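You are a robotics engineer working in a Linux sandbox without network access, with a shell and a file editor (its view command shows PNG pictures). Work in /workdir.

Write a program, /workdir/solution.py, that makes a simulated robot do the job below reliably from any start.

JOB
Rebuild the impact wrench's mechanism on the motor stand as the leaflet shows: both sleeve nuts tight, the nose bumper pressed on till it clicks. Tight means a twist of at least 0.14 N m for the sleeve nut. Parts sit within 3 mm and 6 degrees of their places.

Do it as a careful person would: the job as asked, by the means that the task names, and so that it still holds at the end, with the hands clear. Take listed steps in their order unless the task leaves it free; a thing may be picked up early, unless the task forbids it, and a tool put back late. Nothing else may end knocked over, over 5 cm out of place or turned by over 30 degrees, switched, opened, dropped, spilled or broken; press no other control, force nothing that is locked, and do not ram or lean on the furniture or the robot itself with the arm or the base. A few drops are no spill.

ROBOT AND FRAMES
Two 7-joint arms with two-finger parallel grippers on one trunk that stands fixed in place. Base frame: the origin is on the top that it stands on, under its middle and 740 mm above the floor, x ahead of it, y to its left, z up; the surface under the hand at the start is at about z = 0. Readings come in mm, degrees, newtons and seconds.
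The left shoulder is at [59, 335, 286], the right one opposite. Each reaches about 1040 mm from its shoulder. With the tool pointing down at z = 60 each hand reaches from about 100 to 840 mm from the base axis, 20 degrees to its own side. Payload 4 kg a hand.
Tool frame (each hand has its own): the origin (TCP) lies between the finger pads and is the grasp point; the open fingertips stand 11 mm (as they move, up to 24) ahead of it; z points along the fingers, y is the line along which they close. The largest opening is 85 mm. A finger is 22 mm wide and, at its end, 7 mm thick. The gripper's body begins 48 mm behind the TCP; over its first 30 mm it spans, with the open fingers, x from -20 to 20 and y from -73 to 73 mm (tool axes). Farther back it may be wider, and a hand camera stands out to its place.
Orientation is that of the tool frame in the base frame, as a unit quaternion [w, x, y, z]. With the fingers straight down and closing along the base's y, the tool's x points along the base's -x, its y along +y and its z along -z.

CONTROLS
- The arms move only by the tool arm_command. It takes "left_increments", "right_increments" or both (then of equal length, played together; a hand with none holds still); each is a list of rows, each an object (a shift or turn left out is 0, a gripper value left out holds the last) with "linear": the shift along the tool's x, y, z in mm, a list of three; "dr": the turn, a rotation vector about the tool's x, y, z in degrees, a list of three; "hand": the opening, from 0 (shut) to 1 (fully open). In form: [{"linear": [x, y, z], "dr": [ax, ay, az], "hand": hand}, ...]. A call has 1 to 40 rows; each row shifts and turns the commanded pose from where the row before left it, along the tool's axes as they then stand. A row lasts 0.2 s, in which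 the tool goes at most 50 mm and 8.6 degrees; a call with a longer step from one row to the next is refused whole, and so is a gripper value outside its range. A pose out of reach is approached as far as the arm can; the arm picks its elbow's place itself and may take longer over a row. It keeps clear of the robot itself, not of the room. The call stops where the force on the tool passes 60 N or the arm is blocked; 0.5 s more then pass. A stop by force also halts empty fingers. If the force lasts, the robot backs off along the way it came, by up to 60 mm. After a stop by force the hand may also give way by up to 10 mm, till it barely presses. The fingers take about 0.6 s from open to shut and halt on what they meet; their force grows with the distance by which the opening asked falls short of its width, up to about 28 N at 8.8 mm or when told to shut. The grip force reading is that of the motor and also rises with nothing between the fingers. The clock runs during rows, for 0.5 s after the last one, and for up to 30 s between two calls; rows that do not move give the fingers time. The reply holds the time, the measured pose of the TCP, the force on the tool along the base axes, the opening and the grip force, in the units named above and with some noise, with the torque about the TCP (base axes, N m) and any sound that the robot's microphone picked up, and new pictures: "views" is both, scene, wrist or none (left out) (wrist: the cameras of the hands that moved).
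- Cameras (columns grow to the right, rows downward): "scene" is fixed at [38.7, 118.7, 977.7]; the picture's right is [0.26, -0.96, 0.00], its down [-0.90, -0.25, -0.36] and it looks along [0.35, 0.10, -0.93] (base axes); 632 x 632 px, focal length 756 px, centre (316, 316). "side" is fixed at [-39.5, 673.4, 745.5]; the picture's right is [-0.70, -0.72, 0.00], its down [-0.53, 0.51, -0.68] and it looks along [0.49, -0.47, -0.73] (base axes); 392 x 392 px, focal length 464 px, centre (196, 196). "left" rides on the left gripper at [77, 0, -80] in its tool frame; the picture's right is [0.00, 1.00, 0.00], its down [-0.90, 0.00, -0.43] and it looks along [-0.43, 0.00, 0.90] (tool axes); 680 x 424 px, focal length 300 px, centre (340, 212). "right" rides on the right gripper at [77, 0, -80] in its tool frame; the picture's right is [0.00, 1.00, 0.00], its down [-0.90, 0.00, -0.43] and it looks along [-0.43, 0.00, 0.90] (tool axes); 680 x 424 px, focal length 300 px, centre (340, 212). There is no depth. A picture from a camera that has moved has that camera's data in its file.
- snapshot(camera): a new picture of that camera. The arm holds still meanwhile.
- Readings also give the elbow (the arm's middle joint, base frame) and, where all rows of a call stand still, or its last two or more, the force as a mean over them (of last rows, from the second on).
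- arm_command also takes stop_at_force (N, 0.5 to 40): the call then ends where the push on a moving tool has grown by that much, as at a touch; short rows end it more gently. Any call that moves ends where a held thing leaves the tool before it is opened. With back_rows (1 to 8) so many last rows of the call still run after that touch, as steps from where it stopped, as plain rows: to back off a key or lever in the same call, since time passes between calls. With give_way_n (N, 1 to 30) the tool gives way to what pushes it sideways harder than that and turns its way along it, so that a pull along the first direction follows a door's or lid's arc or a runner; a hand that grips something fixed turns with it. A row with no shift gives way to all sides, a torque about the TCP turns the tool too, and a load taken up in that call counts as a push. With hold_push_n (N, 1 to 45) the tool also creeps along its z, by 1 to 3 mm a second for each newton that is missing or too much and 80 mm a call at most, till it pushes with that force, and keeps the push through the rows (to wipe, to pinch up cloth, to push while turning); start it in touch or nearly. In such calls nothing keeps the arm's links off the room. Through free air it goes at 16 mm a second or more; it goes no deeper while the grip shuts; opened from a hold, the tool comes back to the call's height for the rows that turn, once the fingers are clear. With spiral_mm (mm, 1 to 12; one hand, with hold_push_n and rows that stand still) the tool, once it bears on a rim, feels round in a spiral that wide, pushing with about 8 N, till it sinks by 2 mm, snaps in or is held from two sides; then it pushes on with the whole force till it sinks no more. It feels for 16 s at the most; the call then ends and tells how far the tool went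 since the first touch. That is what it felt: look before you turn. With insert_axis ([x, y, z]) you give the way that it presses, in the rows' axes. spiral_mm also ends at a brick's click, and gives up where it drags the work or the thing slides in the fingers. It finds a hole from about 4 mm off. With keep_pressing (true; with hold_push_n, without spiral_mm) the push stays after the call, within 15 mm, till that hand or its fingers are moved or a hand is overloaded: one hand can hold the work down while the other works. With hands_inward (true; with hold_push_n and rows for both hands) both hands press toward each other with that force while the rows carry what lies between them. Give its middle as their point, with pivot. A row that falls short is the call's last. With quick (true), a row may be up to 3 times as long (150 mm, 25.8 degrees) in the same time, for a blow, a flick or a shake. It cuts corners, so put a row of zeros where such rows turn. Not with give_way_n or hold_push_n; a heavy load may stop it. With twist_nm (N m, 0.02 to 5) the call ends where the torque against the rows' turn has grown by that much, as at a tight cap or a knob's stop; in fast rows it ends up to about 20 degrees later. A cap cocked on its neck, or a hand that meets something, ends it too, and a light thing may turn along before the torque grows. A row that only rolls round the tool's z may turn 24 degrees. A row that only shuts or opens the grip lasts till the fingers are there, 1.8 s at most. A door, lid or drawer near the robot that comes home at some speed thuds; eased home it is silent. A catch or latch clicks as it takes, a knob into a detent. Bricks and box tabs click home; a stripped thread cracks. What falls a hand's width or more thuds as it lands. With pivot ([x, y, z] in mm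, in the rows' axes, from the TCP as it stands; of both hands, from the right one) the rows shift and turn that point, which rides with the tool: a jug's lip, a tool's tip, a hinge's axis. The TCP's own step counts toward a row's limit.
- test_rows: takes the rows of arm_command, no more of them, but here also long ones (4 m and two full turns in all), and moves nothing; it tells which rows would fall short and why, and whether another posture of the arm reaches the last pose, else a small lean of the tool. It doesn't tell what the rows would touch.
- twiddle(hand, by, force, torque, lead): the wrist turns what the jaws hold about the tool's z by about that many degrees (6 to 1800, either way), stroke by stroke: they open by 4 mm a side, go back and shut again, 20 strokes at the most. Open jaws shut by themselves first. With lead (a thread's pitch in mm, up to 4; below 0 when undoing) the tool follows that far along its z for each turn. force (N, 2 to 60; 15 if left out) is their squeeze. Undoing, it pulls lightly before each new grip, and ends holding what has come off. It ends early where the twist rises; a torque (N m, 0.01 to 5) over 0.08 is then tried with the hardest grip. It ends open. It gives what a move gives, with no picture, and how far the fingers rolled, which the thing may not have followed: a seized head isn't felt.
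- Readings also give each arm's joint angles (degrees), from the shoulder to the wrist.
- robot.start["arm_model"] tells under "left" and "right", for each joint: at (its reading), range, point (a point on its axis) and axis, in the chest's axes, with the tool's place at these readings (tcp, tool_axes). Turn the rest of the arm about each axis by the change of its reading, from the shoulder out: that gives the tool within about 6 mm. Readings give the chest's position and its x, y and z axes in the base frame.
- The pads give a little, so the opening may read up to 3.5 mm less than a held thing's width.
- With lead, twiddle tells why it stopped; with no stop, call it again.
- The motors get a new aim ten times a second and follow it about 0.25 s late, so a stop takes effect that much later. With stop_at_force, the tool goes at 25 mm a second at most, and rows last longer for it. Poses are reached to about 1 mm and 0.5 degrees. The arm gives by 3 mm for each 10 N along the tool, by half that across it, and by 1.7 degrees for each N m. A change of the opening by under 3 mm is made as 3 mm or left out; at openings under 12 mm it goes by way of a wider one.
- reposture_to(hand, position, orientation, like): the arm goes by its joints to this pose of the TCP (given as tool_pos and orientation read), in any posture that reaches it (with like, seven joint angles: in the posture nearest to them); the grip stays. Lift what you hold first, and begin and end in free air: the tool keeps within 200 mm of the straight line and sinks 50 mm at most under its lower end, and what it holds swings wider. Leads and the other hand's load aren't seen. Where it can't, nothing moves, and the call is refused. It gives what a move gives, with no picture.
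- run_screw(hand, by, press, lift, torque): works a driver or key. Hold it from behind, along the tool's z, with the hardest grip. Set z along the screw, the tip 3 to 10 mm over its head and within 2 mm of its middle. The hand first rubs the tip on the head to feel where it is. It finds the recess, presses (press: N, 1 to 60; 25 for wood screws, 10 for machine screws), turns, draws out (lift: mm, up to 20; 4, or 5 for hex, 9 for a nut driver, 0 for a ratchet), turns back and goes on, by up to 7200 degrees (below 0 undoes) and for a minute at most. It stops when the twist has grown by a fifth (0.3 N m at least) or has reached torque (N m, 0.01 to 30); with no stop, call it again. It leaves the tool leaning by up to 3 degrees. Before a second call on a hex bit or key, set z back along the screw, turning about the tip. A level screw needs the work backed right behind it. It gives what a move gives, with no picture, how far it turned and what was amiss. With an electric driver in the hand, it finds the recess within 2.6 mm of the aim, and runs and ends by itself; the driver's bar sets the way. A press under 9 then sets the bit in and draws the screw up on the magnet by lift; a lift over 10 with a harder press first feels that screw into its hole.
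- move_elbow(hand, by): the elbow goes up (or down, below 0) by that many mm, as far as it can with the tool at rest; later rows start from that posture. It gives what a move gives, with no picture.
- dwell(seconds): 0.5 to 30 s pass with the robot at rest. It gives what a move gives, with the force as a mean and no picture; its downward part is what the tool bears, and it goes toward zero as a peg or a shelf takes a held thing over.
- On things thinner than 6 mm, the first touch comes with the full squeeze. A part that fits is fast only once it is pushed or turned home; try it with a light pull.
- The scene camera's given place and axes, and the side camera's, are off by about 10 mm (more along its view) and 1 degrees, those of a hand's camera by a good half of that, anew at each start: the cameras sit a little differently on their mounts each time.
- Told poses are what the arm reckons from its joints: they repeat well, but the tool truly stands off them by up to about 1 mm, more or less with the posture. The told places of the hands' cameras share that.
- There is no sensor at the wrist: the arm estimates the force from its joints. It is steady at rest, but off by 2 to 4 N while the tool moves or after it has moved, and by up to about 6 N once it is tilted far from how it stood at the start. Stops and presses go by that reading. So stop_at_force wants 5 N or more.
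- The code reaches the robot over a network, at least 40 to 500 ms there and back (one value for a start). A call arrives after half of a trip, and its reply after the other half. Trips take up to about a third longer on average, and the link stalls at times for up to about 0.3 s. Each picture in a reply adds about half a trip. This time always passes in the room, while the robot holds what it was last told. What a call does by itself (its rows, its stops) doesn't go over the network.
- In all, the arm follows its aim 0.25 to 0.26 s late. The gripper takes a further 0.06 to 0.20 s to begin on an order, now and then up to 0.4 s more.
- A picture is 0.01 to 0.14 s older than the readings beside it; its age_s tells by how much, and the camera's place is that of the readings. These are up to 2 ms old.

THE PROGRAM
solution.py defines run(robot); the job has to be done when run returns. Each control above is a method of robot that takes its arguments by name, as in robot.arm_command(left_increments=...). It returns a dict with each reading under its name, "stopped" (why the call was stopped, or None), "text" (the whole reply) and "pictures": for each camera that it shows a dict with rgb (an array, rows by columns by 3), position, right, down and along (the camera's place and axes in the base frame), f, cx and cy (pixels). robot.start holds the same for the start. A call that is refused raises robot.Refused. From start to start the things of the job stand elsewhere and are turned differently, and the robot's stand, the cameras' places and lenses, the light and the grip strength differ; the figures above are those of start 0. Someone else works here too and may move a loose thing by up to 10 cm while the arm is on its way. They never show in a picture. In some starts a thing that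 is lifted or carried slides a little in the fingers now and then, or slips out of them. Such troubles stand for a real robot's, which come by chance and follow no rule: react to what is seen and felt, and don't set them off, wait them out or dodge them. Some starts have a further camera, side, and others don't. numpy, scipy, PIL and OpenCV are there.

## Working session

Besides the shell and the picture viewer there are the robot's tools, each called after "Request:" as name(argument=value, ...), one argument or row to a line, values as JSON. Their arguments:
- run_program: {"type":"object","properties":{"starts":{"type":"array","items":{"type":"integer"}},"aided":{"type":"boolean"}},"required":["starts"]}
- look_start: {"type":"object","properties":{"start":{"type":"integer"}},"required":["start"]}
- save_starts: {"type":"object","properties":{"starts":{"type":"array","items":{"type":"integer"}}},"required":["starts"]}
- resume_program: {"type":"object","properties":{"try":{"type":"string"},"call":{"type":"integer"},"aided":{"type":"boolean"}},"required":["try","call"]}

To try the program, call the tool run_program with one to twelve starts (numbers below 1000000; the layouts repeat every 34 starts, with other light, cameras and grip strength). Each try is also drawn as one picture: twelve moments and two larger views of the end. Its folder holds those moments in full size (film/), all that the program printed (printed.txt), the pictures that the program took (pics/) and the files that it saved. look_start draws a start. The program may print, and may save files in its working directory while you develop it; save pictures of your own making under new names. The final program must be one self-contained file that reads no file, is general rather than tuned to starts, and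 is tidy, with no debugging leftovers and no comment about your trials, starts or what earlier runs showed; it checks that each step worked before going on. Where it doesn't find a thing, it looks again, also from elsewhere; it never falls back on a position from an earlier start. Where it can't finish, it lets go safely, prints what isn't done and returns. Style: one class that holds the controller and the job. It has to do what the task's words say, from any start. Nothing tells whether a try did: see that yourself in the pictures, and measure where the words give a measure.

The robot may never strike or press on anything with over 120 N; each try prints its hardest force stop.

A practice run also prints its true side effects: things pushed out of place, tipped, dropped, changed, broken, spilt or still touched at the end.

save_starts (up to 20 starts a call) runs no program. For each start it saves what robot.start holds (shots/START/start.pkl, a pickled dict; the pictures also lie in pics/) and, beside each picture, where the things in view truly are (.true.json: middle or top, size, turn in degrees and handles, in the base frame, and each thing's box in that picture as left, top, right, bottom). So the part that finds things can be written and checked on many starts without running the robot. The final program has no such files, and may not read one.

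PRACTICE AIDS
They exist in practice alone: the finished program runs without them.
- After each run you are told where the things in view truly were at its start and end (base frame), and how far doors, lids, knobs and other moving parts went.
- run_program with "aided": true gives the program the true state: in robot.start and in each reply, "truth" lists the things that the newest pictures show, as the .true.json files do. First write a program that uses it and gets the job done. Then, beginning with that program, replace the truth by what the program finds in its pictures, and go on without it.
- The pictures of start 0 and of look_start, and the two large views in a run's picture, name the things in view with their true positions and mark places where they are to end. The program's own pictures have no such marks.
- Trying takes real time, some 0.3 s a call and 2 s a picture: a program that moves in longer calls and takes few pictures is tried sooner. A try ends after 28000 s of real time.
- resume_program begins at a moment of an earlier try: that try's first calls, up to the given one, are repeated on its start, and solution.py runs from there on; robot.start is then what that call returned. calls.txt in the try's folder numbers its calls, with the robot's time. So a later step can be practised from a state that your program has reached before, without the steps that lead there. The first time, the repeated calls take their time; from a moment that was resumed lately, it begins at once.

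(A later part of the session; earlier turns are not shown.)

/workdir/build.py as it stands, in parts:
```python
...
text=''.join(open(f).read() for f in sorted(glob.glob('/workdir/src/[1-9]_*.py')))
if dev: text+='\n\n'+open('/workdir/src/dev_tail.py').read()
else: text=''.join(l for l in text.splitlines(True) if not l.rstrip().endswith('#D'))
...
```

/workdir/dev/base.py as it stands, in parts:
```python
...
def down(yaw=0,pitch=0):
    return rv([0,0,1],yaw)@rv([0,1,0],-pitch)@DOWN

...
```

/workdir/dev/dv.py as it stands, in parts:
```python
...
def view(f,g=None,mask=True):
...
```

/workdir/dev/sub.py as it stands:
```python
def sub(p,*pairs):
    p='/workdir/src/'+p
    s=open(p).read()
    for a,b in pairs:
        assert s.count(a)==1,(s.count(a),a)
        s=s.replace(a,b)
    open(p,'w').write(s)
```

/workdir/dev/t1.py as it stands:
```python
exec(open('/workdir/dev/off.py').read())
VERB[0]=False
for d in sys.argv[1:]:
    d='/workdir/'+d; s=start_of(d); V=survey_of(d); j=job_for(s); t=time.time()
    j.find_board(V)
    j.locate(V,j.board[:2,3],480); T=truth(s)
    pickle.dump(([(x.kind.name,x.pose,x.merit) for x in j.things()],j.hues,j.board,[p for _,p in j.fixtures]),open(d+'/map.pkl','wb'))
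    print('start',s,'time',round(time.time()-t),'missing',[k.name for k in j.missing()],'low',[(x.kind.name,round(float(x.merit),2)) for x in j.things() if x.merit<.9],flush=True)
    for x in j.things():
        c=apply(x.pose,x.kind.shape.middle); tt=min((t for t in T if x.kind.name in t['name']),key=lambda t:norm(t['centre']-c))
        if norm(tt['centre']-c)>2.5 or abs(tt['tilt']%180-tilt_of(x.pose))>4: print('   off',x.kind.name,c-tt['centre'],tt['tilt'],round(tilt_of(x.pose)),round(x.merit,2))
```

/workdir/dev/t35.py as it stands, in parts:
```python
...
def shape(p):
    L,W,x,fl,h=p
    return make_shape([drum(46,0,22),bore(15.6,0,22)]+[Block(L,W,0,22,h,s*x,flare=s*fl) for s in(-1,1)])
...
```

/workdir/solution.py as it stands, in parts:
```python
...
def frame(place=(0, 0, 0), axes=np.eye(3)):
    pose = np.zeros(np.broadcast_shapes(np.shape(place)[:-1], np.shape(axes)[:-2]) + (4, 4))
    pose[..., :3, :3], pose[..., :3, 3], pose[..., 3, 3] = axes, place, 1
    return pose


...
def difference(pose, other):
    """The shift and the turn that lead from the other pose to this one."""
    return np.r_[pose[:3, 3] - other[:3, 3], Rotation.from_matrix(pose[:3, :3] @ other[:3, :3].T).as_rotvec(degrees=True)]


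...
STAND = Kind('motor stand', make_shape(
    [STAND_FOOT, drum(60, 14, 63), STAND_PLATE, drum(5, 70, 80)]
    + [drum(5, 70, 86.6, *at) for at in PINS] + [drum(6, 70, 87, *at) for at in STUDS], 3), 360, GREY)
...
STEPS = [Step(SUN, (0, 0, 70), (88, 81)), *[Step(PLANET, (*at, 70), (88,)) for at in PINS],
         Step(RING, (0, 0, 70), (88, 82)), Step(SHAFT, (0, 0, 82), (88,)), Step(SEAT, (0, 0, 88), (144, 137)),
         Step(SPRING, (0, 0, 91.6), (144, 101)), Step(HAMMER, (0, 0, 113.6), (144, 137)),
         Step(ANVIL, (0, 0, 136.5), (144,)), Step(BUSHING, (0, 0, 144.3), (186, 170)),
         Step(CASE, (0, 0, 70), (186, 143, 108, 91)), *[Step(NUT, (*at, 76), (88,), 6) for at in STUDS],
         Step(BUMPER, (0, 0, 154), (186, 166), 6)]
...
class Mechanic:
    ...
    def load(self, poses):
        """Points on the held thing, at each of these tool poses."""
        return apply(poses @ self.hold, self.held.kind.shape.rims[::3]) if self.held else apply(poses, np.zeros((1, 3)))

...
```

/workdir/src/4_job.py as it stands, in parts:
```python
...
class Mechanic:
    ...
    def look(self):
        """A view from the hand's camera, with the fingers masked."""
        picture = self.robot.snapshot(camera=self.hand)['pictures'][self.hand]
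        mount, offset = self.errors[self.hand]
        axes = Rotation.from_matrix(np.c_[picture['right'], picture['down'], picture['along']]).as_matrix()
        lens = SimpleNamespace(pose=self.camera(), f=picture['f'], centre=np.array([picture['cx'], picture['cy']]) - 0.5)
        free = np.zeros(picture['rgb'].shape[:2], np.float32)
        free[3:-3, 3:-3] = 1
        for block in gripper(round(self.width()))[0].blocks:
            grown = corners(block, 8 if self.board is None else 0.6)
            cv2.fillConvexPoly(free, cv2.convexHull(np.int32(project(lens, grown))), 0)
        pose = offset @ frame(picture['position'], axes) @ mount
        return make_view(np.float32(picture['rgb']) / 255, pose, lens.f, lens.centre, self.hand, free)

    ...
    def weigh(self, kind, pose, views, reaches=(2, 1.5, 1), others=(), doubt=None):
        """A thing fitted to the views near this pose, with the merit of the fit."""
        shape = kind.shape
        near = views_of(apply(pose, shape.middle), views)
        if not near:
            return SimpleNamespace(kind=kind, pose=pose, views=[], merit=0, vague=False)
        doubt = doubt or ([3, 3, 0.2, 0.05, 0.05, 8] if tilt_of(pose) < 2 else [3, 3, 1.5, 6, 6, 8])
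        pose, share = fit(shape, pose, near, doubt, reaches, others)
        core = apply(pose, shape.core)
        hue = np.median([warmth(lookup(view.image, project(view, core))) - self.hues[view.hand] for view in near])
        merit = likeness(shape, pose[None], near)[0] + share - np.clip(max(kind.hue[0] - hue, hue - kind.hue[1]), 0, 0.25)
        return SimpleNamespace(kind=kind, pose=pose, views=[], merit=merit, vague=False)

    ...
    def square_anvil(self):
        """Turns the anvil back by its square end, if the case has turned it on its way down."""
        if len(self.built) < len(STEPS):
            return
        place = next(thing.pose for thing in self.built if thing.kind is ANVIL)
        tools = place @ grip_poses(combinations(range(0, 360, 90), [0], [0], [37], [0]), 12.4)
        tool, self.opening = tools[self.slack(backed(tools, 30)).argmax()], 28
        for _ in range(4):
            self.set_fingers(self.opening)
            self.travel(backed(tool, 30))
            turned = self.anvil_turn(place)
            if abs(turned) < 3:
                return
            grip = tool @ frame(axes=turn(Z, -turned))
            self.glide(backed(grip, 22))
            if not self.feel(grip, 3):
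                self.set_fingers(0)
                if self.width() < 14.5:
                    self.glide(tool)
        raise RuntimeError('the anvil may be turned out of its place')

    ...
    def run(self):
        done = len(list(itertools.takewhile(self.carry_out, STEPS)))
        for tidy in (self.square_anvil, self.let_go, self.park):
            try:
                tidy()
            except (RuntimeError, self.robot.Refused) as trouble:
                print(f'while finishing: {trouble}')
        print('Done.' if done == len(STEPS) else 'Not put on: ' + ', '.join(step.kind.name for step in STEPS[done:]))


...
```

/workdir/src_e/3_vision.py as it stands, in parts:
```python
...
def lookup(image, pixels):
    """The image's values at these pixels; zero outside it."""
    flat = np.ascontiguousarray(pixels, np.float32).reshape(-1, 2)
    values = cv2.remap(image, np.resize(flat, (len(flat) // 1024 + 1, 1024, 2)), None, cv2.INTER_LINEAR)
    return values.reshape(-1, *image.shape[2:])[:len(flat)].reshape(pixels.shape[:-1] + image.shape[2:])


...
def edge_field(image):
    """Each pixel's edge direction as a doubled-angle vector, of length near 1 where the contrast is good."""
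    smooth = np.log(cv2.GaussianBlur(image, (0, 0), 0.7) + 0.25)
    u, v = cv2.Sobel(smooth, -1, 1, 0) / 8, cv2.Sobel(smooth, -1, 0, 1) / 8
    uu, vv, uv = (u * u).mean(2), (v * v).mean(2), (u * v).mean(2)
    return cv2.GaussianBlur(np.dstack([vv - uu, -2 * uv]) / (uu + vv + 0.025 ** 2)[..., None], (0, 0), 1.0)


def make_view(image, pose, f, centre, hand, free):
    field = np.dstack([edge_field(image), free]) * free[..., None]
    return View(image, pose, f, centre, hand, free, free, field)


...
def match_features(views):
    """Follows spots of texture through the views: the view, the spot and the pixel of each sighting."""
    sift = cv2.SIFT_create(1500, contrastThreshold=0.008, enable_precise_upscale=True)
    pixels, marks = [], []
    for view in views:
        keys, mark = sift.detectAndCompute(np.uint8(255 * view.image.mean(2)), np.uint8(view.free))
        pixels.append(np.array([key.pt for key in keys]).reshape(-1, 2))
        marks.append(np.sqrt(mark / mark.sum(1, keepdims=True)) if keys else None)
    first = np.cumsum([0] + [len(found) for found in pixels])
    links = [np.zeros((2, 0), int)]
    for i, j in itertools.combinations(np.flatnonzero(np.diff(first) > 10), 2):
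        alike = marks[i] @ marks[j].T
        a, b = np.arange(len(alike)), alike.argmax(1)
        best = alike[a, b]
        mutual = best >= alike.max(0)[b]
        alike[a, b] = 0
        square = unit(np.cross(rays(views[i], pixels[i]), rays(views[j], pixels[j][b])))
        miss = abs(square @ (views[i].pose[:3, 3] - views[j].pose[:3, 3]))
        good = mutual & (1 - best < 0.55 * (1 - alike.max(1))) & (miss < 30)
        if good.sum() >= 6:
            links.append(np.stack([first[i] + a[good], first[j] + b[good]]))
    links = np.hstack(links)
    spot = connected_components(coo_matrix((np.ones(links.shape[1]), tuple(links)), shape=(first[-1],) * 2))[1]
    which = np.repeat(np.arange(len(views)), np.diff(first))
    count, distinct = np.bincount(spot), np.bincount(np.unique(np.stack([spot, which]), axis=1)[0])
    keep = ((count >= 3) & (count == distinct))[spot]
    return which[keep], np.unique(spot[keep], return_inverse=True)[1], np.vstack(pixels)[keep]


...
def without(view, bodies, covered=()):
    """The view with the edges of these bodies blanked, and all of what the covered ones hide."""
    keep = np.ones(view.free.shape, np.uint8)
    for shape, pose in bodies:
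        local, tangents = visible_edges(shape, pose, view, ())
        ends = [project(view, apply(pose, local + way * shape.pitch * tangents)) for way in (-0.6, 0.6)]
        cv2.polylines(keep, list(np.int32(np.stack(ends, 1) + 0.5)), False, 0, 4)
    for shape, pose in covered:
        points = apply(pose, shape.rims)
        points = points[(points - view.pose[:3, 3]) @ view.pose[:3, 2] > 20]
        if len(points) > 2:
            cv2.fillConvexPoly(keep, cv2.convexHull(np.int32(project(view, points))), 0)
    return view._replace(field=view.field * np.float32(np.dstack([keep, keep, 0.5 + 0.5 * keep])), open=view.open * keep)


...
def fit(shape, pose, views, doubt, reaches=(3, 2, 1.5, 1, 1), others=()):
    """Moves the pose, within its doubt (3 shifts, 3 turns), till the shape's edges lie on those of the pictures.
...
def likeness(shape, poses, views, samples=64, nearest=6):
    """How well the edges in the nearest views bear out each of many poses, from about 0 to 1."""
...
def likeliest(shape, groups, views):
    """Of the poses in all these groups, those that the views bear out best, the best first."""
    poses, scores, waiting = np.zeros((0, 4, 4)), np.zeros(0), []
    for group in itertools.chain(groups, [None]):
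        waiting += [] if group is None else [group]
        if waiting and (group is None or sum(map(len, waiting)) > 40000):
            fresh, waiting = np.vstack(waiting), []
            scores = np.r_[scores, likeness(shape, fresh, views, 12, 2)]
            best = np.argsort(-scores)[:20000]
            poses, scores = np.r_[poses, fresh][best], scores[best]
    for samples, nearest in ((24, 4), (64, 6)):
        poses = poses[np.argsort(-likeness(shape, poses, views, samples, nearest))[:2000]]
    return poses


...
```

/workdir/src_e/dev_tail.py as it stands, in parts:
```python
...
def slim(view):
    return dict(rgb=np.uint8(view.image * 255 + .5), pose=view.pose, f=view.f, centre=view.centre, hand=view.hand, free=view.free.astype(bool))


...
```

```bash
cd /workdir; cat > /tmp/ed.py <<'E'
exec(open('/workdir/dev/sub.py').read())
sub('4_job.py',
("""        for tidy in (self.square_anvil, self.let_go, self.park):
            try:
                tidy()
            except (RuntimeError, self.robot.Refused) as trouble:
                print(f'while finishing: {trouble}')
        print('Done.' if done == len(STEPS) else 'Not put on: ' + ', '.join(step.kind.name for step in STEPS[done:]))
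""","""        faults = [f'the {step.kind.name} is not on' for step in STEPS[done:]]
        for finish in (self.square_anvil, self.let_go, self.park):
            try:
                finish()
            except (RuntimeError, self.robot.Refused) as trouble:
                faults.append(str(trouble))
        print('Not done: ' + '; '.join(faults) if faults else 'Done.')
"""),
("if the case has turned it on its way down.","if it has turned while the later parts went on."))
E
python3 /tmp/ed.py; rm -rf src_f; cp -r src src_f; python3 build.py final
grep -n -E '#D|log\(|show\(|trace|truth|pickle|open\(|keep_views|true_hold' solution.py
python3 -m pyflakes solution.py 2>&1 | head; awk 'length>130' solution.py | wc -l; awk '{ if (length>m) m=length } END {print m}' solution.py
python3 - <<'E'
import ast,re,builtins
s=open('/workdir/solution.py').read(); t=ast.parse(s)
defs=[n.name for n in ast.walk(t) if isinstance(n,(ast.FunctionDef,ast.ClassDef))]+[x.id for n in t.body if isinstance(n,ast.Assign) for g in n.targets for x in ast.walk(g) if isinstance(x,ast.Name)]
print('unused',[d for d in defs if len(re.findall(r'\b'+d+r'\b',s))<2])
stored={n.id for n in ast.walk(t) if isinstance(n,ast.Name) and isinstance(n.ctx,ast.Store)}|{a.arg for a in ast.walk(t) if isinstance(a,ast.arg)}|set(defs)|{(a.asname or a.name) for n in ast.walk(t) if isinstance(n,(ast.Import,ast.ImportFrom)) for a in n.names}|set(dir(builtins))|{h.name for h in ast.walk(t) if isinstance(h,ast.ExceptHandler)}
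print('undefined',{n.id for n in ast.walk(t) if isinstance(n,ast.Name)}-stored)
for f in ast.walk(t):
    if isinstance(f,ast.FunctionDef):
        st={n.id for n in ast.walk(f) if isinstance(n,ast.Name) and isinstance(n.ctx,ast.Store)}|{a.arg for a in f.args.args}
        ld={n.id for n in ast.walk(f) if isinstance(n,ast.Name) and isinstance(n.ctx,ast.Load)}
        if st-ld-{'_','self'}: print(f.name,st-ld-{'_','self'})
E
grep -n '#' solution.py | cut -c1-170
```

```text
final 1655 lines
390:    smooth = np.log(cv2.GaussianBlur(image, (0, 0), 0.7) + 0.25)
421:    return np.log((colours[:, 0] + 0.04) / (colours[:, against] + 0.04))
662:        steps = np.log((inner[:, None] + 0.04) / (outer + 0.04))
python3.13: No module named pyflakes
7
138
unused ['__init__']
undefined set()
22:# ---------------------------------------------------------------- geometry
79:# ---------------------------------------------------------------- shapes
81:# A prism with rounded corners. taper: how far its sides stand out at the top; flare: how they spread along its length.
157:# period: the turn after which the thing looks the same (0 if round); hue: how much warmer than the board its colour is;
158:# width, tip: its width where the fingers take it from above, and their tips' height on it;
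159:# lying: the tilts and rolls at which it rests when it has fallen over.
197:# The heap of cloth without its loose rim, which a hand may brush.
199:# The walls stand this far ahead of the board's middle and to its right.
205:# The leaflet's steps. place: where the part ends on the stand; gates: the heights at which it goes over something;
206:# proud: how far above its place it is brought, to be screwed or pressed down from there.
216:# ---------------------------------------------------------------- arm and gripper
221:# Tool poses for the survey by the left hand, mirrored for the right one: x, y, z, yaw, pitch.
366:# ---------------------------------------------------------------- pictures
368:# A picture made ready for fitting. free: the pixels that count; open: those whose edges are yet to be explained.
428:# ---------------------------------------------------------------- camera calibration
509:# ---------------------------------------------------------------- laying shapes on pictures
511:# The least merit of a fit that needs no closer look, that finds a thing, and that bears out a part's place on the stand.
763:# ---------------------------------------------------------------- the job
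775:        self.hem = None  # the places that the cloth covers, where the fingers would pinch it
776:        self.held, self.hold = None, None  # the thing in the fingers, and its pose in the tool frame
777:        self.span, self.opening = 0, 0  # the fingers' width on it, and the width that lets it go
778:        self.leads = []  # where to look for the things whose places aren't known: kind and place, the likeliest first
779:        self.doubted = []  # kinds and places of the finds that came to nothing
780:        self.troubles = 0  # how often something went wrong; after each time, things are looked at from other sides
781:        self.tried = []  # the tool poses of the grips that were set out for since the last one that held
784:    # ---- readings and pictures
840:    # ---- room to move
904:    # ---- moves
1010:    # ---- finding things
1193:    # ---- planning grips
1304:    # ---- picking up and putting down
1453:    # ---- putting on
```

Request:
run_program(
  starts=[341,342,343,345,346,348,349,350,351,352,354,357],
)

```text
start 341: the program ran to its end; ended at 1454 s after 548 calls; force stops 0; side effects: none; picture: runs/044_start341/film.png
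truly, at the start (base frame, mm): motor stand middle [285.0, 88.0, 57.0], turned -19.0 degrees; sun gear middle [314.0, 395.0, 18.0], turned -174.0 degrees; planet gear middle [276.0, 437.0, 6.0], turned -47.0 degrees; planet gear middle [161.0, 254.0, 6.0], turned -115.0 degrees; planet gear middle [268.0, 303.0, 18.0], turned 96.0 degrees; ring gear middle [308.0, 209.0, 18.0], turned -90.0 degrees; cam shaft middle [347.0, 306.0, 43.0], turned -18.0 degrees; spring seat middle [233.0, 236.0, 19.0], turned -108.0 degrees; hammer spring middle [408.0, 5.0, 23.0], turned 38.0 degrees; impact hammer middle [420.0, 279.0, 26.0], turned -16.0 degrees; square drive anvil middle [138.0, -186.0, 25.0], turned -28.0 degrees; bronze bushing middle [192.0, -71.0, 18.0], turned 159.0 degrees; hammer case middle [416.0, -106.0, 60.0], turned 73.0 degrees; sleeve nut middle [308.0, -76.0, 55.0], turned -90.0 degrees; sleeve nut middle [308.0, -146.0, 55.0], turned -90.0 degrees; impact wrench parts board middle [316.0, 64.0, 13.0], turned -90.0 degrees
truly, at the end (base frame, mm): motor stand middle [285.0, 88.0, 57.0], turned -19.0 degrees; planet gear middle [294.0, 77.0, 88.0], turned 123.0 degrees; planet gear middle [271.0, 85.0, 88.0], turned 137.0 degrees; planet gear middle [289.0, 102.0, 88.0], turned 108.0 degrees; ring gear middle [284.0, 89.0, 88.0], turned 139.0 degrees; cam shaft middle [285.0, 88.0, 125.0], turned -138.0 degrees; spring seat middle [285.0, 88.0, 106.0], turned -33.0 degrees; hammer spring middle [285.0, 88.0, 115.0], turned 168.0 degrees; impact hammer middle [285.0, 89.0, 140.0], turned 161.0 degrees; square drive anvil middle [285.0, 89.0, 172.0], turned 162.0 degrees; bronze bushing middle [285.0, 89.0, 161.0], turned -160.0 degrees; hammer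 case middle [285.0, 88.0, 130.0], turned 161.0 degrees; sleeve nut middle [241.0, 103.0, 131.0], turned 30.0 degrees; sleeve nut middle [329.0, 73.0, 131.0], turned 50.0 degrees; nose bumper middle [285.0, 88.0, 173.0], turned 83.0 degrees
Done.

start 342: the simulator could not run this start; take another

start 343: the simulator could not run this start; take another

start 345: the simulator could not run this start; take another

start 346: the simulator could not run this start; take another

start 348: the simulator could not run this start; take another

start 349: the simulator could not run this start; take another

start 350: the program ran to its end; ended at 1573 s after 613 calls; force stops 0; side effects: none; picture: runs/044_start350/film.png
truly, at the start (base frame, mm): motor stand middle [381.0, -136.0, 57.0], turned -90.0 degrees; sun gear middle [283.0, 64.0, 18.0], turned -150.0 degrees; planet gear middle [177.0, 34.0, 6.0], turned 141.0 degrees; planet gear middle [236.0, 125.0, 18.0], turned -127.0 degrees; planet gear middle [374.0, 272.0, 6.0], turned -51.0 degrees; ring gear middle [358.0, 9.0, 18.0], turned -90.0 degrees; cam shaft middle [358.0, 99.0, 43.0], turned -90.0 degrees; spring seat middle [316.0, 244.0, 7.0], turned 12.0 degrees; hammer spring middle [476.0, -75.0, 23.0], turned 133.0 degrees; impact hammer middle [430.0, 72.0, 26.0], turned 121.0 degrees; square drive anvil middle [315.0, -528.0, 10.0], turned -66.0 degrees; bronze bushing middle [151.0, -174.0, 6.0], turned -36.0 degrees; hammer case middle [450.0, -283.0, 60.0], turned 97.0 degrees; sleeve nut middle [358.0, -276.0, 55.0], turned -90.0 degrees; sleeve nut middle [358.0, -346.0, 55.0], turned -90.0 degrees; nose bumper middle [212.0, -314.0, 13.0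], turned 157.0 degrees
truly, at the end (base frame, mm): motor stand middle [381.0, -136.0, 57.0], turned -90.0 degrees; planet gear middle [374.0, -124.0, 88.0], turned 69.0 degrees; ring gear middle [381.0, -136.0, 88.0], turned -140.0 degrees; cam shaft middle [381.0, -136.0, 125.0], turned 150.0 degrees; spring seat middle [381.0, -137.0, 106.0], turned -142.0 degrees; hammer spring middle [381.0, -136.0, 115.0], turned -139.0 degrees; impact hammer middle [381.0, -136.0, 140.0], turned 91.0 degrees; square drive anvil middle [381.0, -136.0, 172.0], turned 90.0 degrees; bronze bushing middle [381.0, -136.0, 161.0], turned -76.0 degrees; hammer case middle [381.0, -137.0, 130.0], turned 90.0 degrees; sleeve nut middle [381.0, -90.0, 131.0], turned -45.0 degrees; sleeve nut middle [381.0, -182.0, 131.0], turned 127.0 degrees; nose bumper middle [381.0, -137.0, 173.0], turned 30.0 degrees
Done.

start 351: the simulator could not run this start; take another

start 352: the simulator could not run this start; take another

start 354: the simulator could not run this start; take another

start 357: the simulator could not run this start; take another
```

```bash
cd /workdir; ls -d runs/044* runs/045* 2>/dev/null; for d in runs/044*; do echo "$d: $(ls $d | tr '\n' ' ') calls=$(wc -l < $d/calls.txt 2>/dev/null)"; done; wc -l solution.py; cmp solution.py runs/044_start341/solution.py && echo same; df -h /workdir /tmp | cat; du -sh runs; free -g; ps aux --sort=-%mem | head -5 | cut -c1-160
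```

```text
runs/044_start341
runs/044_start342
runs/044_start343
runs/044_start345
runs/044_start346
runs/044_start348
runs/044_start349
runs/044_start350
runs/044_start351
runs/044_start352
runs/044_start354
runs/044_start357
runs/044_start341: calls.txt film film.png pics printed.txt solution.py  calls=548
runs/044_start342: pics printed.txt solution.py  calls=
runs/044_start343: pics printed.txt solution.py  calls=
runs/044_start345: pics printed.txt solution.py  calls=
runs/044_start346: pics printed.txt solution.py  calls=
runs/044_start348: pics printed.txt solution.py  calls=
runs/044_start349: pics printed.txt solution.py  calls=
runs/044_start350: calls.txt film film.png pics printed.txt solution.py  calls=613
runs/044_start351: pics printed.txt solution.py  calls=
runs/044_start352: pics printed.txt solution.py  calls=
runs/044_start354: pics printed.txt solution.py  calls=
runs/044_start357: pics printed.txt solution.py  calls=
1655 solution.py
same
Filesystem      Size  Used Avail Use% Mounted on
/dev/vda        252G   26G   57G  31% /
/dev/vda        252G   26G   57G  31% /
24G	runs
               total        used        free      shared  buff/cache   available
Mem:               3           0           3           0           0           3
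Swap:              0           0           0
USER       PID %CPU %MEM    VSZ   RSS TTY      STAT START   TIME COMMAND
root         1  0.5  0.3  67472 14592 ?        S<Ll 04:31   5:44 /process_api --firecracker-init --addr 0.0.0.0:2024 --max-ws-buffer-size 32768 --block-local-co
agent     8309  0.0  0.1   7112  4224 ?        R    21:38   0:00 ps aux --sort=-%mem
agent     8311  0.0  0.0   7696  3332 ?        S    21:38   0:00 cut -c1-160bash: runs/044_start342/calls.txt: No such file or directory
bash: runs/044_start343/calls.txt: No such file or directory
bash: runs/044_start345/calls.txt: No such file or directory
bash: runs/044_start346/calls.txt: No such file or directory
bash: runs/044_start348/calls.txt: No such file or directory
bash: runs/044_start349/calls.txt: No such file or directory
bash: runs/044_start351/calls.txt: No such file or directory
bash: runs/044_start352/calls.txt: No such file or directory
bash: runs/044_start354/calls.txt: No such file or directory
bash: runs/044_start357/calls.txt: No such file or directory
```

```bash
cd /workdir; for d in runs/044*; do echo "$d: pics=$(ls $d/pics | wc -l) first=$(stat -c %y $d/solution.py | cut -c12-19) last=$(ls -t $d/pics | head -1) $(stat -c %y $d/pics/$(ls -t $d/pics | head -1) | cut -c12-19) printed=[$(tr '\n' '|' < $d/printed.txt | cut -c1-200)]"; done; nproc; dmesg 2>&1 | tail -8 | cut -c1-200; cat dev/mem.py | head -30
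```

```text
runs/044_start341: pics=258 first=20:54:07 last=000_left.json 00:00:00 printed=[Done.|]
runs/044_start342: pics=56 first=20:54:04 last=000_left.json 00:00:00 printed=[]
runs/044_start343: pics=56 first=20:54:25 last=000_left.json 00:00:00 printed=[]
runs/044_start345: pics=46 first=20:54:04 last=000_left.json 00:00:00 printed=[]
runs/044_start346: pics=56 first=20:53:49 last=000_left.json 00:00:00 printed=[]
runs/044_start348: pics=56 first=20:53:48 last=000_left.json 00:00:00 printed=[]
runs/044_start349: pics=56 first=20:54:22 last=000_left.json 00:00:00 printed=[]
runs/044_start350: pics=322 first=20:54:27 last=000_left.json 00:00:00 printed=[Done.|]
runs/044_start351: pics=56 first=20:54:25 last=000_left.json 00:00:00 printed=[]
runs/044_start352: pics=56 first=20:53:49 last=000_left.json 00:00:00 printed=[]
runs/044_start354: pics=56 first=20:53:49 last=000_left.json 00:00:00 printed=[]
runs/044_start357: pics=56 first=20:54:06 last=000_left.json 00:00:00 printed=[]
2
bash: line 283: dmesg: command not found
import resource,sys
exec(open('/workdir/dev/t1.py').read())
print('peak MB',resource.getrusage(0).ru_maxrss//1024)
```

```bash
cd /workdir; cp solution.py /tmp/solution_float.py; grep -n -E 'view\.(image|free|open|field)|make_view|edge_field' src/*.py dev/off.py | cut -c1-170; cat > /tmp/ed.py <<'E'
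exec(open('/workdir/dev/sub.py').read())
sub('3_vision.py',
("""# A picture made ready for fitting. free: the pixels that count; open: those whose edges are yet to be explained.
""","""# A picture made ready for fitting. free: the pixels that count; open: those whose edges are yet to be explained.
# To save memory, the layers hold whole numbers, the largest of their type standing for 1.
"""),
("""    return values.reshape(-1, *image.shape[2:])[:len(flat)].reshape(pixels.shape[:-1] + image.shape[2:])
""","""    values = values.reshape(-1, *image.shape[2:])[:len(flat)] / np.float32(np.iinfo(image.dtype).max)
    return values.reshape(pixels.shape[:-1] + image.shape[2:])
"""),
("cv2.GaussianBlur(image, (0, 0), 0.7) + 0.25","cv2.GaussianBlur(np.float32(image) / 255, (0, 0), 0.7) + 0.25"),
("""    field = np.dstack([edge_field(image), free]) * free[..., None]
""","""    field = np.int16(32767 * np.dstack([edge_field(image), free > 0]) * (free > 0)[..., None])
"""),
("np.uint8(255 * view.image.mean(2)), np.uint8(view.free)","np.uint8(view.image.mean(2)), view.free"),
("field=view.field * np.float32(np.dstack([keep, keep, 0.5 + 0.5 * keep]))","field=view.field * keep[..., None] + np.dstack([0 * keep, 0 * keep, 1 - keep]) * (view.field // 2)"),
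("sum(map(len, waiting)) > 40000","sum(map(len, waiting)) > 20000"))
sub('3_vision.py',
("field=view.field * keep[..., None] + np.dstack([0 * keep, 0 * keep, 1 - keep]) * (view.field // 2)","field=np.where(keep[..., None], view.field, view.field // 2 * np.int16(Z))"))
sub('4_job.py',
("""np.zeros(picture['rgb'].shape[:2], np.float32)
        free[3:-3, 3:-3] = 1
""","""np.zeros(picture['rgb'].shape[:2], np.uint8)
        free[3:-3, 3:-3] = 255
"""),
("make_view(np.float32(picture['rgb']) / 255, pose","make_view(np.ascontiguousarray(picture['rgb'], np.uint8), pose"))
sub('dev_tail.py',("np.uint8(view.image * 255 + .5)","view.image"))
E
python3 /tmp/ed.py; python3 build.py final; python3 dev/mem2.py 044_start342
```

```text
src/3_vision.py:24:def edge_field(image):
src/3_vision.py:32:def make_view(image, pose, f, centre, hand, free):
src/3_vision.py:33:    field = np.dstack([edge_field(image), free]) * free[..., None]
src/3_vision.py:39:    field = cv2.pyrDown(cv2.GaussianBlur(view.field, (0, 0), 2.3))
src/3_vision.py:40:    return view._replace(f=view.f / 2, centre=view.centre / 2, free=view.free[::2, ::2].copy(), field=field)
src/3_vision.py:45:    showing = [view for view in views if lookup(view.free, project(view, point)) > 0]
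src/3_vision.py:51:    colours = np.array([np.where(lookup(view.free, project(view, places))[:, None] > 0.99,
src/3_vision.py:52:                                 lookup(view.image, project(view, places)), 2) for view in views])
src/3_vision.py:71:        keys, mark = sift.detectAndCompute(np.uint8(255 * view.image.mean(2)), np.uint8(view.free))
src/3_vision.py:181:    seen = (lookup(view.free, project(view, points)) > 0.99) & ~hidden(shape, local, own_eye)
src/3_vision.py:193:    keep = np.ones(view.free.shape, np.uint8)
src/3_vision.py:203:    return view._replace(field=view.field * np.float32(np.dstack([keep, keep, 0.5 + 0.5 * keep])), open=view.open * keep)
src/3_vision.py:211:    profile = sum(lookup(view.image, line + k * aside) for k in (-1, 0, 1)) / 3
src/3_vision.py:218:    return offsets, peak[pick] * (merit[pick] > 0) * lookup(view.open, pixels + normals * offsets[:, None])
src/3_vision.py:271:        spans += 1e4 * np.array([lookup(view.free, project(view, middles)) < 1 for view in views])
src/3_vision.py:285:        field = lookup(view.field, slant * view.f + np.float32(view.centre))
src/3_vision.py:297:        inner = lookup(view.image, project(view, apply(pose, shape.core)))
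src/3_vision.py:298:        outer = lookup(view.image, ring + 4 * unit(ring - hull.mean(0)))
src/3_vision.py:363:        field = lookup(view.field, project(view, points))
src/4_job.py:79:        return make_view(np.float32(picture['rgb']) / 255, pose, lens.f, lens.centre, self.hand, free)
src/4_job.py:317:        hue = np.median([warmth(lookup(view.image, project(view, core))) - self.hues[view.hand] for view in near])
src/dev_tail.py:20:    return dict(rgb=np.uint8(view.image * 255 + .5), pose=view.pose, f=view.f, centre=view.centre, hand=view.hand, free=view.free.astype(bool))
dev/off.py:9:def unslim(D): return make_view(np.float32(D['rgb'])/255,D['pose'],D['f'],D['centre'],D['hand'],np.float32(D['free']))
dev/off.py:22:            V.append(make_view(np.float32(c['rgb'])/255,P[len(V)],300.4,np.array([339.5,211.5]),h,free))
final 1657 lines
import       peak 88 MB, now 88 MB, cpu 1 s
views        peak 185 MB, now 167 MB, cpu 1 s
adjust       peak 247 MB, now 229 MB, cpu 5 s
board        peak 282 MB, now 230 MB, cpu 6 s
locate       peak 295 MB, now 262 MB, cpu 85 s
missing [] [('motor stand', 1.36), ('spring seat', 1.42), ('hammer spring', 1.39), ('ring gear', 1.34), ('cam shaft', 1.33), ('bronze bushing', 1.31), ('nose bumper', 1.3), ('sleeve nut', 1.29), ('sleeve nut', 1.23), ('planet gear', 1.21), ('planet gear', 1.2), ('planet gear', 1.19), ('impact hammer', 1.13), ('sun gear', 1.12), ('hammer case', 1.02), ('anvil', 0.88)]
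```

```bash
cd /workdir; cat > /tmp/ed.py <<'E'
exec(open('/workdir/dev/sub.py').read())
sub('3_vision.py',
("""    return view._replace(field=np.where(keep[..., None], view.field, view.field // 2 * np.int16(Z)), open=view.open * keep)
""","""    blank = view.field // 2 * np.int16([0, 0, 1])
    return view._replace(field=np.where(keep[..., None], view.field, blank), open=view.open * keep)
"""))
E
python3 /tmp/ed.py; python3 build.py final
sed -i "s#make_view(np.float32(D\['rgb'\])/255,D\['pose'\],D\['f'\],D\['centre'\],D\['hand'\],np.float32(D\['free'\]))#make_view(D['rgb'],D['pose'],D['f'],D['centre'],D['hand'],np.uint8(D['free'])*255)#" dev/off.py
cat > /tmp/cmp.py <<'E'
import sys,glob,pickle,numpy as np
sys.path[:0]=['/workdir','/tmp']
import solution as N, solution_float as O
out=[]
for f in sorted(glob.glob('/workdir/runs/04[01]*/*_stand.pk'))[::3]:
    D=pickle.load(open(f,'rb')); v=D['view']; p=N.frame([1,-1,0])@D['poses'][0]
    a=O.make_view(np.float32(v['rgb'])/255,v['pose'],v['f'],v['centre'],v['hand'],np.float32(v['free']))
    b=N.make_view(v['rgb'],v['pose'],v['f'],v['centre'],v['hand'],np.uint8(v['free'])*255)
    r=[M.fit(M.STAND.shape,p,[w],[2,2,.05,.05,.05,2],(4,3,2,1.5,1,1)) for M,w in ((O,a),(N,b))]
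    l=[M.likeness(M.STAND.shape,D['poses'][0][None],[M.without(w,[(M.PIN_HEADS,p)])])[0] for M,w in ((O,a),(N,b))]
    d=N.difference(r[0][0],r[1][0]); out.append([np.linalg.norm(d[:3]),abs(d[5]),abs(r[0][1]-r[1][1]),abs(l[0]-l[1])])
out=np.array(out); print(len(out),'shift, turn, share, likeness: median',np.median(out,0).round(4),'max',out.max(0).round(4))
E
python3 /tmp/cmp.py; rm -rf src_g; cp -r src src_g
```

```text
final 1658 lines
123 shift, turn, share, likeness: median [0.0019 0.0011 0.0006 0.    ] max [0.0144 0.0152 0.004  0.    ]
```

Request:
run_program(
  starts=[682,683,685,686,688,689],
)

```text
start 682: the program ran to its end; ended at 1357 s after 528 calls; force stops 0; side effects: none; picture: runs/045_start682/film.png
truly, at the start (base frame, mm): motor stand middle [381.0, -36.0, 57.0], turned -90.0 degrees; planet gear middle [260.0, 185.0, 18.0], turned -147.0 degrees; planet gear middle [305.0, 302.0, 18.0], turned 21.0 degrees; planet gear middle [296.0, 24.0, 18.0], turned -132.0 degrees; ring gear middle [487.0, 0.0, 18.0], turned 175.0 degrees; cam shaft middle [334.0, 203.0, 43.0], turned 149.0 degrees; spring seat middle [241.0, 133.0, 19.0], turned -135.0 degrees; hammer spring middle [489.0, -117.0, 23.0], turned -41.0 degrees; impact hammer middle [341.0, 122.0, 26.0], turned 73.0 degrees; square drive anvil middle [299.0, -382.0, 37.0], turned -128.0 degrees; bronze bushing middle [155.0, -197.0, 6.0], turned 21.0 degrees; hammer case middle [466.0, -229.0, 60.0], turned -90.0 degrees; sleeve nut middle [358.0, -176.0, 55.0], turned -90.0 degrees; sleeve nut middle [358.0, -246.0, 55.0], turned -90.0 degrees; nose bumper middle [282.0, -86.0, 19.0], turned 128.0 degrees; impact wrench parts board middle [366.0, -36.0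, 13.0], turned -90.0 degrees
truly, at the end (base frame, mm): motor stand middle [381.0, -36.0, 57.0], turned -90.0 degrees; planet gear middle [374.0, -23.0, 88.0], turned -142.0 degrees; planet gear middle [374.0, -48.0, 88.0], turned 170.0 degrees; planet gear middle [396.0, -36.0, 88.0], turned 69.0 degrees; ring gear middle [381.0, -36.0, 88.0], turned 60.0 degrees; cam shaft middle [381.0, -36.0, 125.0], turned 150.0 degrees; spring seat middle [381.0, -36.0, 106.0], turned -86.0 degrees; hammer spring middle [382.0, -37.0, 115.0], turned 7.0 degrees; impact hammer middle [382.0, -36.0, 140.0], turned -90.0 degrees; square drive anvil middle [382.0, -36.0, 172.0], turned -90.0 degrees; bronze bushing middle [382.0, -36.0, 161.0], turned 65.0 degrees; hammer case middle [382.0, -36.0, 130.0], turned 90.0 degrees; sleeve nut middle [381.0, 10.0, 131.0], turned -24.0 degrees; sleeve nut middle [381.0, -82.0, 131.0], turned -174.0 degrees; nose bumper middle [382.0, -36.0, 173.0], turned 92.0 degrees
impact hammer: it is no longer where it was
Done.

start 683: the program ran to its end; ended at 1512 s after 659 calls; force stops 0; side effects: none; picture: runs/045_start683/film.png
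truly, at the start (base frame, mm): motor stand middle [347.0, 192.0, 57.0], turned 2.0 degrees; sun gear middle [187.0, 398.0, 6.0], turned -129.0 degrees; planet gear middle [287.0, 279.0, 18.0], turned 164.0 degrees; planet gear middle [228.0, 358.0, 18.0], turned 123.0 degrees; planet gear middle [203.0, 404.0, 6.0], turned -121.0 degrees; ring gear middle [358.0, 309.0, 18.0], turned -90.0 degrees; cam shaft middle [385.0, 414.0, 43.0], turned -63.0 degrees; spring seat middle [234.0, 445.0, 19.0], turned -4.0 degrees; hammer spring middle [488.0, 285.0, 23.0], turned 41.0 degrees; impact hammer middle [451.0, 399.0, 26.0], turned -90.0 degrees; square drive anvil middle [207.0, -140.0, 31.0], turned -105.0 degrees; bronze bushing middle [344.0, -210.0, 6.0], turned 148.0 degrees; hammer case middle [445.0, 20.0, 60.0], turned -180.0 degrees; sleeve nut middle [358.0, 24.0, 55.0], turned -90.0 degrees; sleeve nut middle [358.0, -46.0, 55.0], turned -90.0 degrees; nose bumper middle [279.0, -85.0, 19.0], turned -84.0 degrees
truly, at the end (base frame, mm): motor stand middle [347.0, 192.0, 57.0], turned 2.0 degrees; planet gear middle [360.0, 185.0, 88.0], turned -141.0 degrees; ring gear middle [347.0, 192.0, 88.0], turned 131.0 degrees; cam shaft middle [348.0, 192.0, 125.0], turned -118.0 degrees; spring seat middle [348.0, 192.0, 106.0], turned 77.0 degrees; hammer spring middle [349.0, 192.0, 115.0], turned 171.0 degrees; impact hammer middle [348.0, 192.0, 140.0], turned 2.0 degrees; square drive anvil middle [348.0, 192.0, 172.0], turned -176.0 degrees; hammer case middle [348.0, 192.0, 130.0], turned -178.0 degrees; sleeve nut middle [301.0, 190.0, 131.0], turned 26.0 degrees; sleeve nut middle [393.0, 194.0, 131.0], turned -171.0 degrees; nose bumper middle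 [348.0, 192.0, 173.0], turned -84.0 degrees
spring seat: it is no longer where it was
hammer spring: it is not seen in its place
bronze bushing: the fingers met something on their way down
sleeve nut: it slipped out of the fingers
Done.

start 685: the program ran to its end; ended at 1297 s after 542 calls; force stops 0; side effects: none; picture: runs/045_start685/film.png
truly, at the start (base frame, mm): motor stand middle [420.0, 47.0, 57.0], turned 28.0 degrees; sun gear middle [151.0, 312.0, 6.0], turned -111.0 degrees; planet gear middle [190.0, 249.0, 6.0], turned -97.0 degrees; planet gear middle [231.0, 236.0, 18.0], turned -4.0 degrees; planet gear middle [314.0, 236.0, 18.0], turned -171.0 degrees; ring gear middle [375.0, 228.0, 18.0], turned 60.0 degrees; cam shaft middle [358.0, 299.0, 43.0], turned -90.0 degrees; spring seat middle [346.0, 369.0, 19.0], turned 28.0 degrees; hammer spring middle [477.0, 204.0, 23.0], turned -63.0 degrees; impact hammer middle [493.0, 302.0, 26.0], turned 86.0 degrees; square drive anvil middle [310.0, -135.0, 37.0], turned -128.0 degrees; bronze bushing middle [325.0, -303.0, 13.0], turned -180.0 degrees; hammer case middle [446.0, -126.0, 60.0], turned -90.0 degrees; sleeve nut middle [358.0, -76.0, 55.0], turned -90.0 degrees; sleeve nut middle [358.0, -146.0, 55.0], turned -90.0 degrees; nose bumper middle [148.0, 12.0, 7.0], turned 87.0 degrees
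truly, at the end (base frame, mm): motor stand middle [420.0, 47.0, 57.0], turned 28.0 degrees; planet gear middle [434.0, 47.0, 88.0], turned -159.0 degrees; planet gear middle [412.0, 35.0, 88.0], turned -4.0 degrees; ring gear middle [420.0, 47.0, 88.0], turned 119.0 degrees; cam shaft middle [420.0, 47.0, 125.0], turned -91.0 degrees; spring seat middle [420.0, 48.0, 106.0], turned 96.0 degrees; hammer spring middle [420.0, 48.0, 115.0], turned 10.0 degrees; impact hammer middle [420.0, 48.0, 140.0], turned 28.0 degrees; square drive anvil middle [420.0, 48.0, 172.0], turned -151.0 degrees; hammer case middle [421.0, 48.0, 130.0], turned 28.0 degrees; sleeve nut middle [380.0, 25.0, 131.0], turned -105.0 degrees; sleeve nut middle [461.0, 69.0, 131.0], turned -56.0 degrees; nose bumper middle [421.0, 48.0, 173.0], turned 101.0 degrees
sun gear: it hangs askew in the fingers
Done.

start 686: the program ran to its end; ended at 2076 s after 804 calls; force stops 0; side effects: none; picture: runs/045_start686/film.png
truly, at the start (base frame, mm): motor stand middle [366.0, -33.0, 57.0], turned -177.0 degrees; sun gear middle [310.0, 249.0, 18.0], turned -147.0 degrees; planet gear middle [191.0, 159.0, 6.0], turned 113.0 degrees; planet gear middle [229.0, 169.0, 18.0], turned 45.0 degrees; planet gear middle [214.0, 258.0, 6.0], turned -83.0 degrees; ring gear middle [358.0, 109.0, 18.0], turned -90.0 degrees; cam shaft middle [398.0, 193.0, 43.0], turned -48.0 degrees; spring seat middle [347.0, 295.0, 19.0], turned -169.0 degrees; hammer spring middle [425.0, 110.0, 23.0], turned 130.0 degrees; impact hammer middle [465.0, 173.0, 26.0], turned -95.0 degrees; square drive anvil middle [355.0, -429.0, 11.0], turned 37.0 degrees; bronze bushing middle [191.0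, -69.0, 6.0], turned -84.0 degrees; hammer case middle [467.0, -202.0, 60.0], turned -101.0 degrees; sleeve nut middle [358.0, -176.0, 55.0], turned -90.0 degrees; sleeve nut middle [358.0, -246.0, 55.0], turned -90.0 degrees; nose bumper middle [123.0, -166.0, 7.0], turned 132.0 degrees
truly, at the end (base frame, mm): motor stand middle [366.0, -33.0, 57.0], turned -177.0 degrees; ring gear middle [367.0, -32.0, 88.0], turned 94.0 degrees; cam shaft middle [366.0, -33.0, 125.0], turned 63.0 degrees; spring seat middle [367.0, -33.0, 106.0], turned 78.0 degrees; hammer spring middle [367.0, -33.0, 115.0], turned -18.0 degrees; impact hammer middle [366.0, -32.0, 140.0], turned -176.0 degrees; square drive anvil middle [367.0, -33.0, 172.0], turned 2.0 degrees; hammer case middle [366.0, -33.0, 130.0], turned -177.0 degrees; sleeve nut middle [412.0, -30.0, 131.0], turned -132.0 degrees; sleeve nut middle [320.0, -35.0, 131.0], turned -162.0 degrees; nose bumper middle [366.0, -33.0, 173.0], turned -98.0 degrees
hammer spring: it slipped out of the fingers
anvil: there is no free spot to put it down
Done.

start 688: the program ran to its end; ended at 1076 s after 464 calls; force stops 0; side effects: none; picture: runs/045_start688/film.png
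truly, at the start (base frame, mm): motor stand middle [406.0, 43.0, 57.0], turned -71.0 degrees; sun gear middle [303.0, 397.0, 18.0], turned -149.0 degrees; planet gear middle [117.0, 247.0, 6.0], turned -59.0 degrees; planet gear middle [267.0, 137.0, 18.0], turned -153.0 degrees; planet gear middle [199.0, 247.0, 6.0], turned -74.0 degrees; ring gear middle [335.0, 182.0, 18.0], turned 140.0 degrees; cam shaft middle [358.0, 299.0, 43.0], turned -90.0 degrees; spring seat middle [268.0, 338.0, 19.0], turned 161.0 degrees; hammer spring middle [452.0, 186.0, 23.0], turned -143.0 degrees; impact hammer middle [451.0, 299.0, 26.0], turned -90.0 degrees; square drive anvil middle [195.0, -75.0, 25.0], turned 32.0 degrees; bronze bushing middle [234.0, -139.0, 18.0], turned 139.0 degrees; hammer case middle [443.0, -100.0, 60.0], turned -2.0 degrees; sleeve nut middle [358.0, -76.0, 55.0], turned -90.0 degrees; sleeve nut middle [358.0, -146.0, 55.0], turned -90.0 degrees; nose bumper middle [122.0, -194.0, 7.0], turned 149.0 degrees
truly, at the end (base frame, mm): motor stand middle [406.0, 43.0, 57.0], turned -71.0 degrees; sun gear middle [406.0, 43.0, 88.0], turned -159.0 degrees; planet gear middle [404.0, 29.0, 88.0], turned 131.0 degrees; planet gear middle [420.0, 48.0, 88.0], turned 178.0 degrees; ring gear middle [407.0, 43.0, 88.0], turned 105.0 degrees; cam shaft middle [407.0, 43.0, 125.0], turned -71.0 degrees; spring seat middle [407.0, 44.0, 106.0], turned 110.0 degrees; hammer spring middle [407.0, 44.0, 115.0], turned -92.0 degrees; impact hammer middle [407.0, 44.0, 140.0], turned -71.0 degrees; square drive anvil middle [407.0, 43.0, 172.0], turned -71.0 degrees; bronze bushing middle [407.0, 43.0, 161.0], turned -131.0 degrees; hammer case middle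 [407.0, 43.0, 130.0], turned -71.0 degrees; sleeve nut middle [391.0, 87.0, 131.0], turned -52.0 degrees; sleeve nut middle [422.0, 0.0, 131.0], turned 178.0 degrees; nose bumper middle [407.0, 43.0, 173.0], turned 82.0 degrees
Done.

start 689: the program ran to its end; ended at 1493 s after 654 calls; force stops 0; side effects: none; picture: runs/045_start689/film.png
truly, at the start (base frame, mm): motor stand middle [381.0, -36.0, 57.0], turned -90.0 degrees; sun gear middle [213.0, 126.0, 6.0], turned 112.0 degrees; planet gear middle [375.0, 243.0, 18.0], turned 112.0 degrees; planet gear middle [327.0, 304.0, 18.0], turned 127.0 degrees; planet gear middle [255.0, 236.0, 18.0], turned -123.0 degrees; ring gear middle [350.0, 83.0, 18.0], turned 96.0 degrees; cam shaft middle [330.0, 192.0, 43.0], turned -122.0 degrees; spring seat middle [161.0, 152.0, 7.0], turned 85.0 degrees; hammer spring middle [484.0, -105.0, 23.0], turned 36.0 degrees; impact hammer middle [464.0, 141.0, 26.0], turned -42.0 degrees; square drive anvil middle [355.0, -366.0, 37.0], turned 24.0 degrees; bronze bushing middle [303.0, -389.0, 18.0], turned 66.0 degrees; hammer case middle [446.0, -226.0, 60.0], turned -90.0 degrees; sleeve nut middle [358.0, -176.0, 55.0], turned -90.0 degrees; sleeve nut middle [358.0, -246.0, 55.0], turned -90.0 degrees; nose bumper middle [123.0, -108.0, 7.0], turned 117.0 degrees
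truly, at the end (base frame, mm): motor stand middle [381.0, -36.0, 57.0], turned -90.0 degrees; planet gear middle [396.0, -36.0, 88.0], turned -125.0 degrees; planet gear middle [374.0, -49.0, 88.0], turned -73.0 degrees; planet gear middle [374.0, -23.0, 88.0], turned -103.0 degrees; ring gear middle [382.0, -36.0, 88.0], turned 47.0 degrees; cam shaft middle [381.0, -35.0, 125.0], turned -90.0 degrees; spring seat middle [382.0, -36.0, 106.0], turned -153.0 degrees; hammer spring middle [382.0, -36.0, 115.0], turned 65.0 degrees; impact hammer middle [381.0, -35.0, 140.0], turned 89.0 degrees; square drive anvil middle [381.0, -35.0, 172.0], turned -87.0 degrees; bronze bushing middle [382.0, -36.0, 161.0], turned -26.0 degrees; hammer case middle [381.0, -36.0, 130.0], turned 90.0 degrees; sleeve nut middle [381.0, 10.0, 131.0], turned 41.0 degrees; sleeve nut middle [381.0, -82.0, 131.0], turned -96.0 degrees; nose bumper middle [381.0, -36.0, 173.0], turned 174.0 degrees
hammer spring: it slipped out of the fingers
hammer case: it will not go on
nose bumper: it slipped out of the fingers
Done.
```

```bash
cd /workdir; cat > dev/onstand.py <<'E'
import sys,glob,json,numpy as np,cv2
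rows=[]
for a in sys.argv[1:]:
    run,x,y=a.split(','); c=np.array([float(x),float(y)])
    fs=sorted(glob.glob(f'/workdir/runs/{run}/pics/*.json'),key=lambda f:int(f.split('/')[-1].split('_')[0]))[28:]
    J=[json.load(open(f)) for f in fs]
    def tcp(j):
        R=np.c_[j['right'],j['down'],j['along']]; return np.array(j['position'])+R@[0,-35.1,105.3]
    near=[np.linalg.norm(tcp(j)[:2]-c)<22 for j in J]
    last=[k for k in range(len(J)) if near[k] and (k+1==len(J) or not near[k+1])]
    ims=[]
    for k in last:
        j=J[k]; t=tcp(j); p=np.r_[c,t[2]-68]-j['position']; d=p@j['along']
        u=np.array([p@j['right'],p@j['down']])/d*j['f']+[j['cx'],j['cy']]; s=110/(2*33*j['f']/d)
        im=cv2.warpAffine(cv2.imread(fs[k][:-4]+'png'),np.array([[s,0,55-s*u[0]],[0,s,55-s*u[1]]]),(110,110),flags=cv2.INTER_AREA)
        ims.append((255*(im/255.)**.7).astype(np.uint8))
    ims=(ims+[np.zeros((110,110,3),np.uint8)]*17)[:17]; r=np.hstack(ims); cv2.putText(r,run[-3:],(2,12),0,.45,(0,255,255),1); rows.append(r)
cv2.imwrite('/workdir/pics/m.png',np.vstack(rows))
E
python3 dev/onstand.py 045_start682,381,-36 045_start683,347,192 045_start685,420,47 045_start686,366,-33 045_start688,406,43 045_start689,381,-36
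```

```text
(no output)
```

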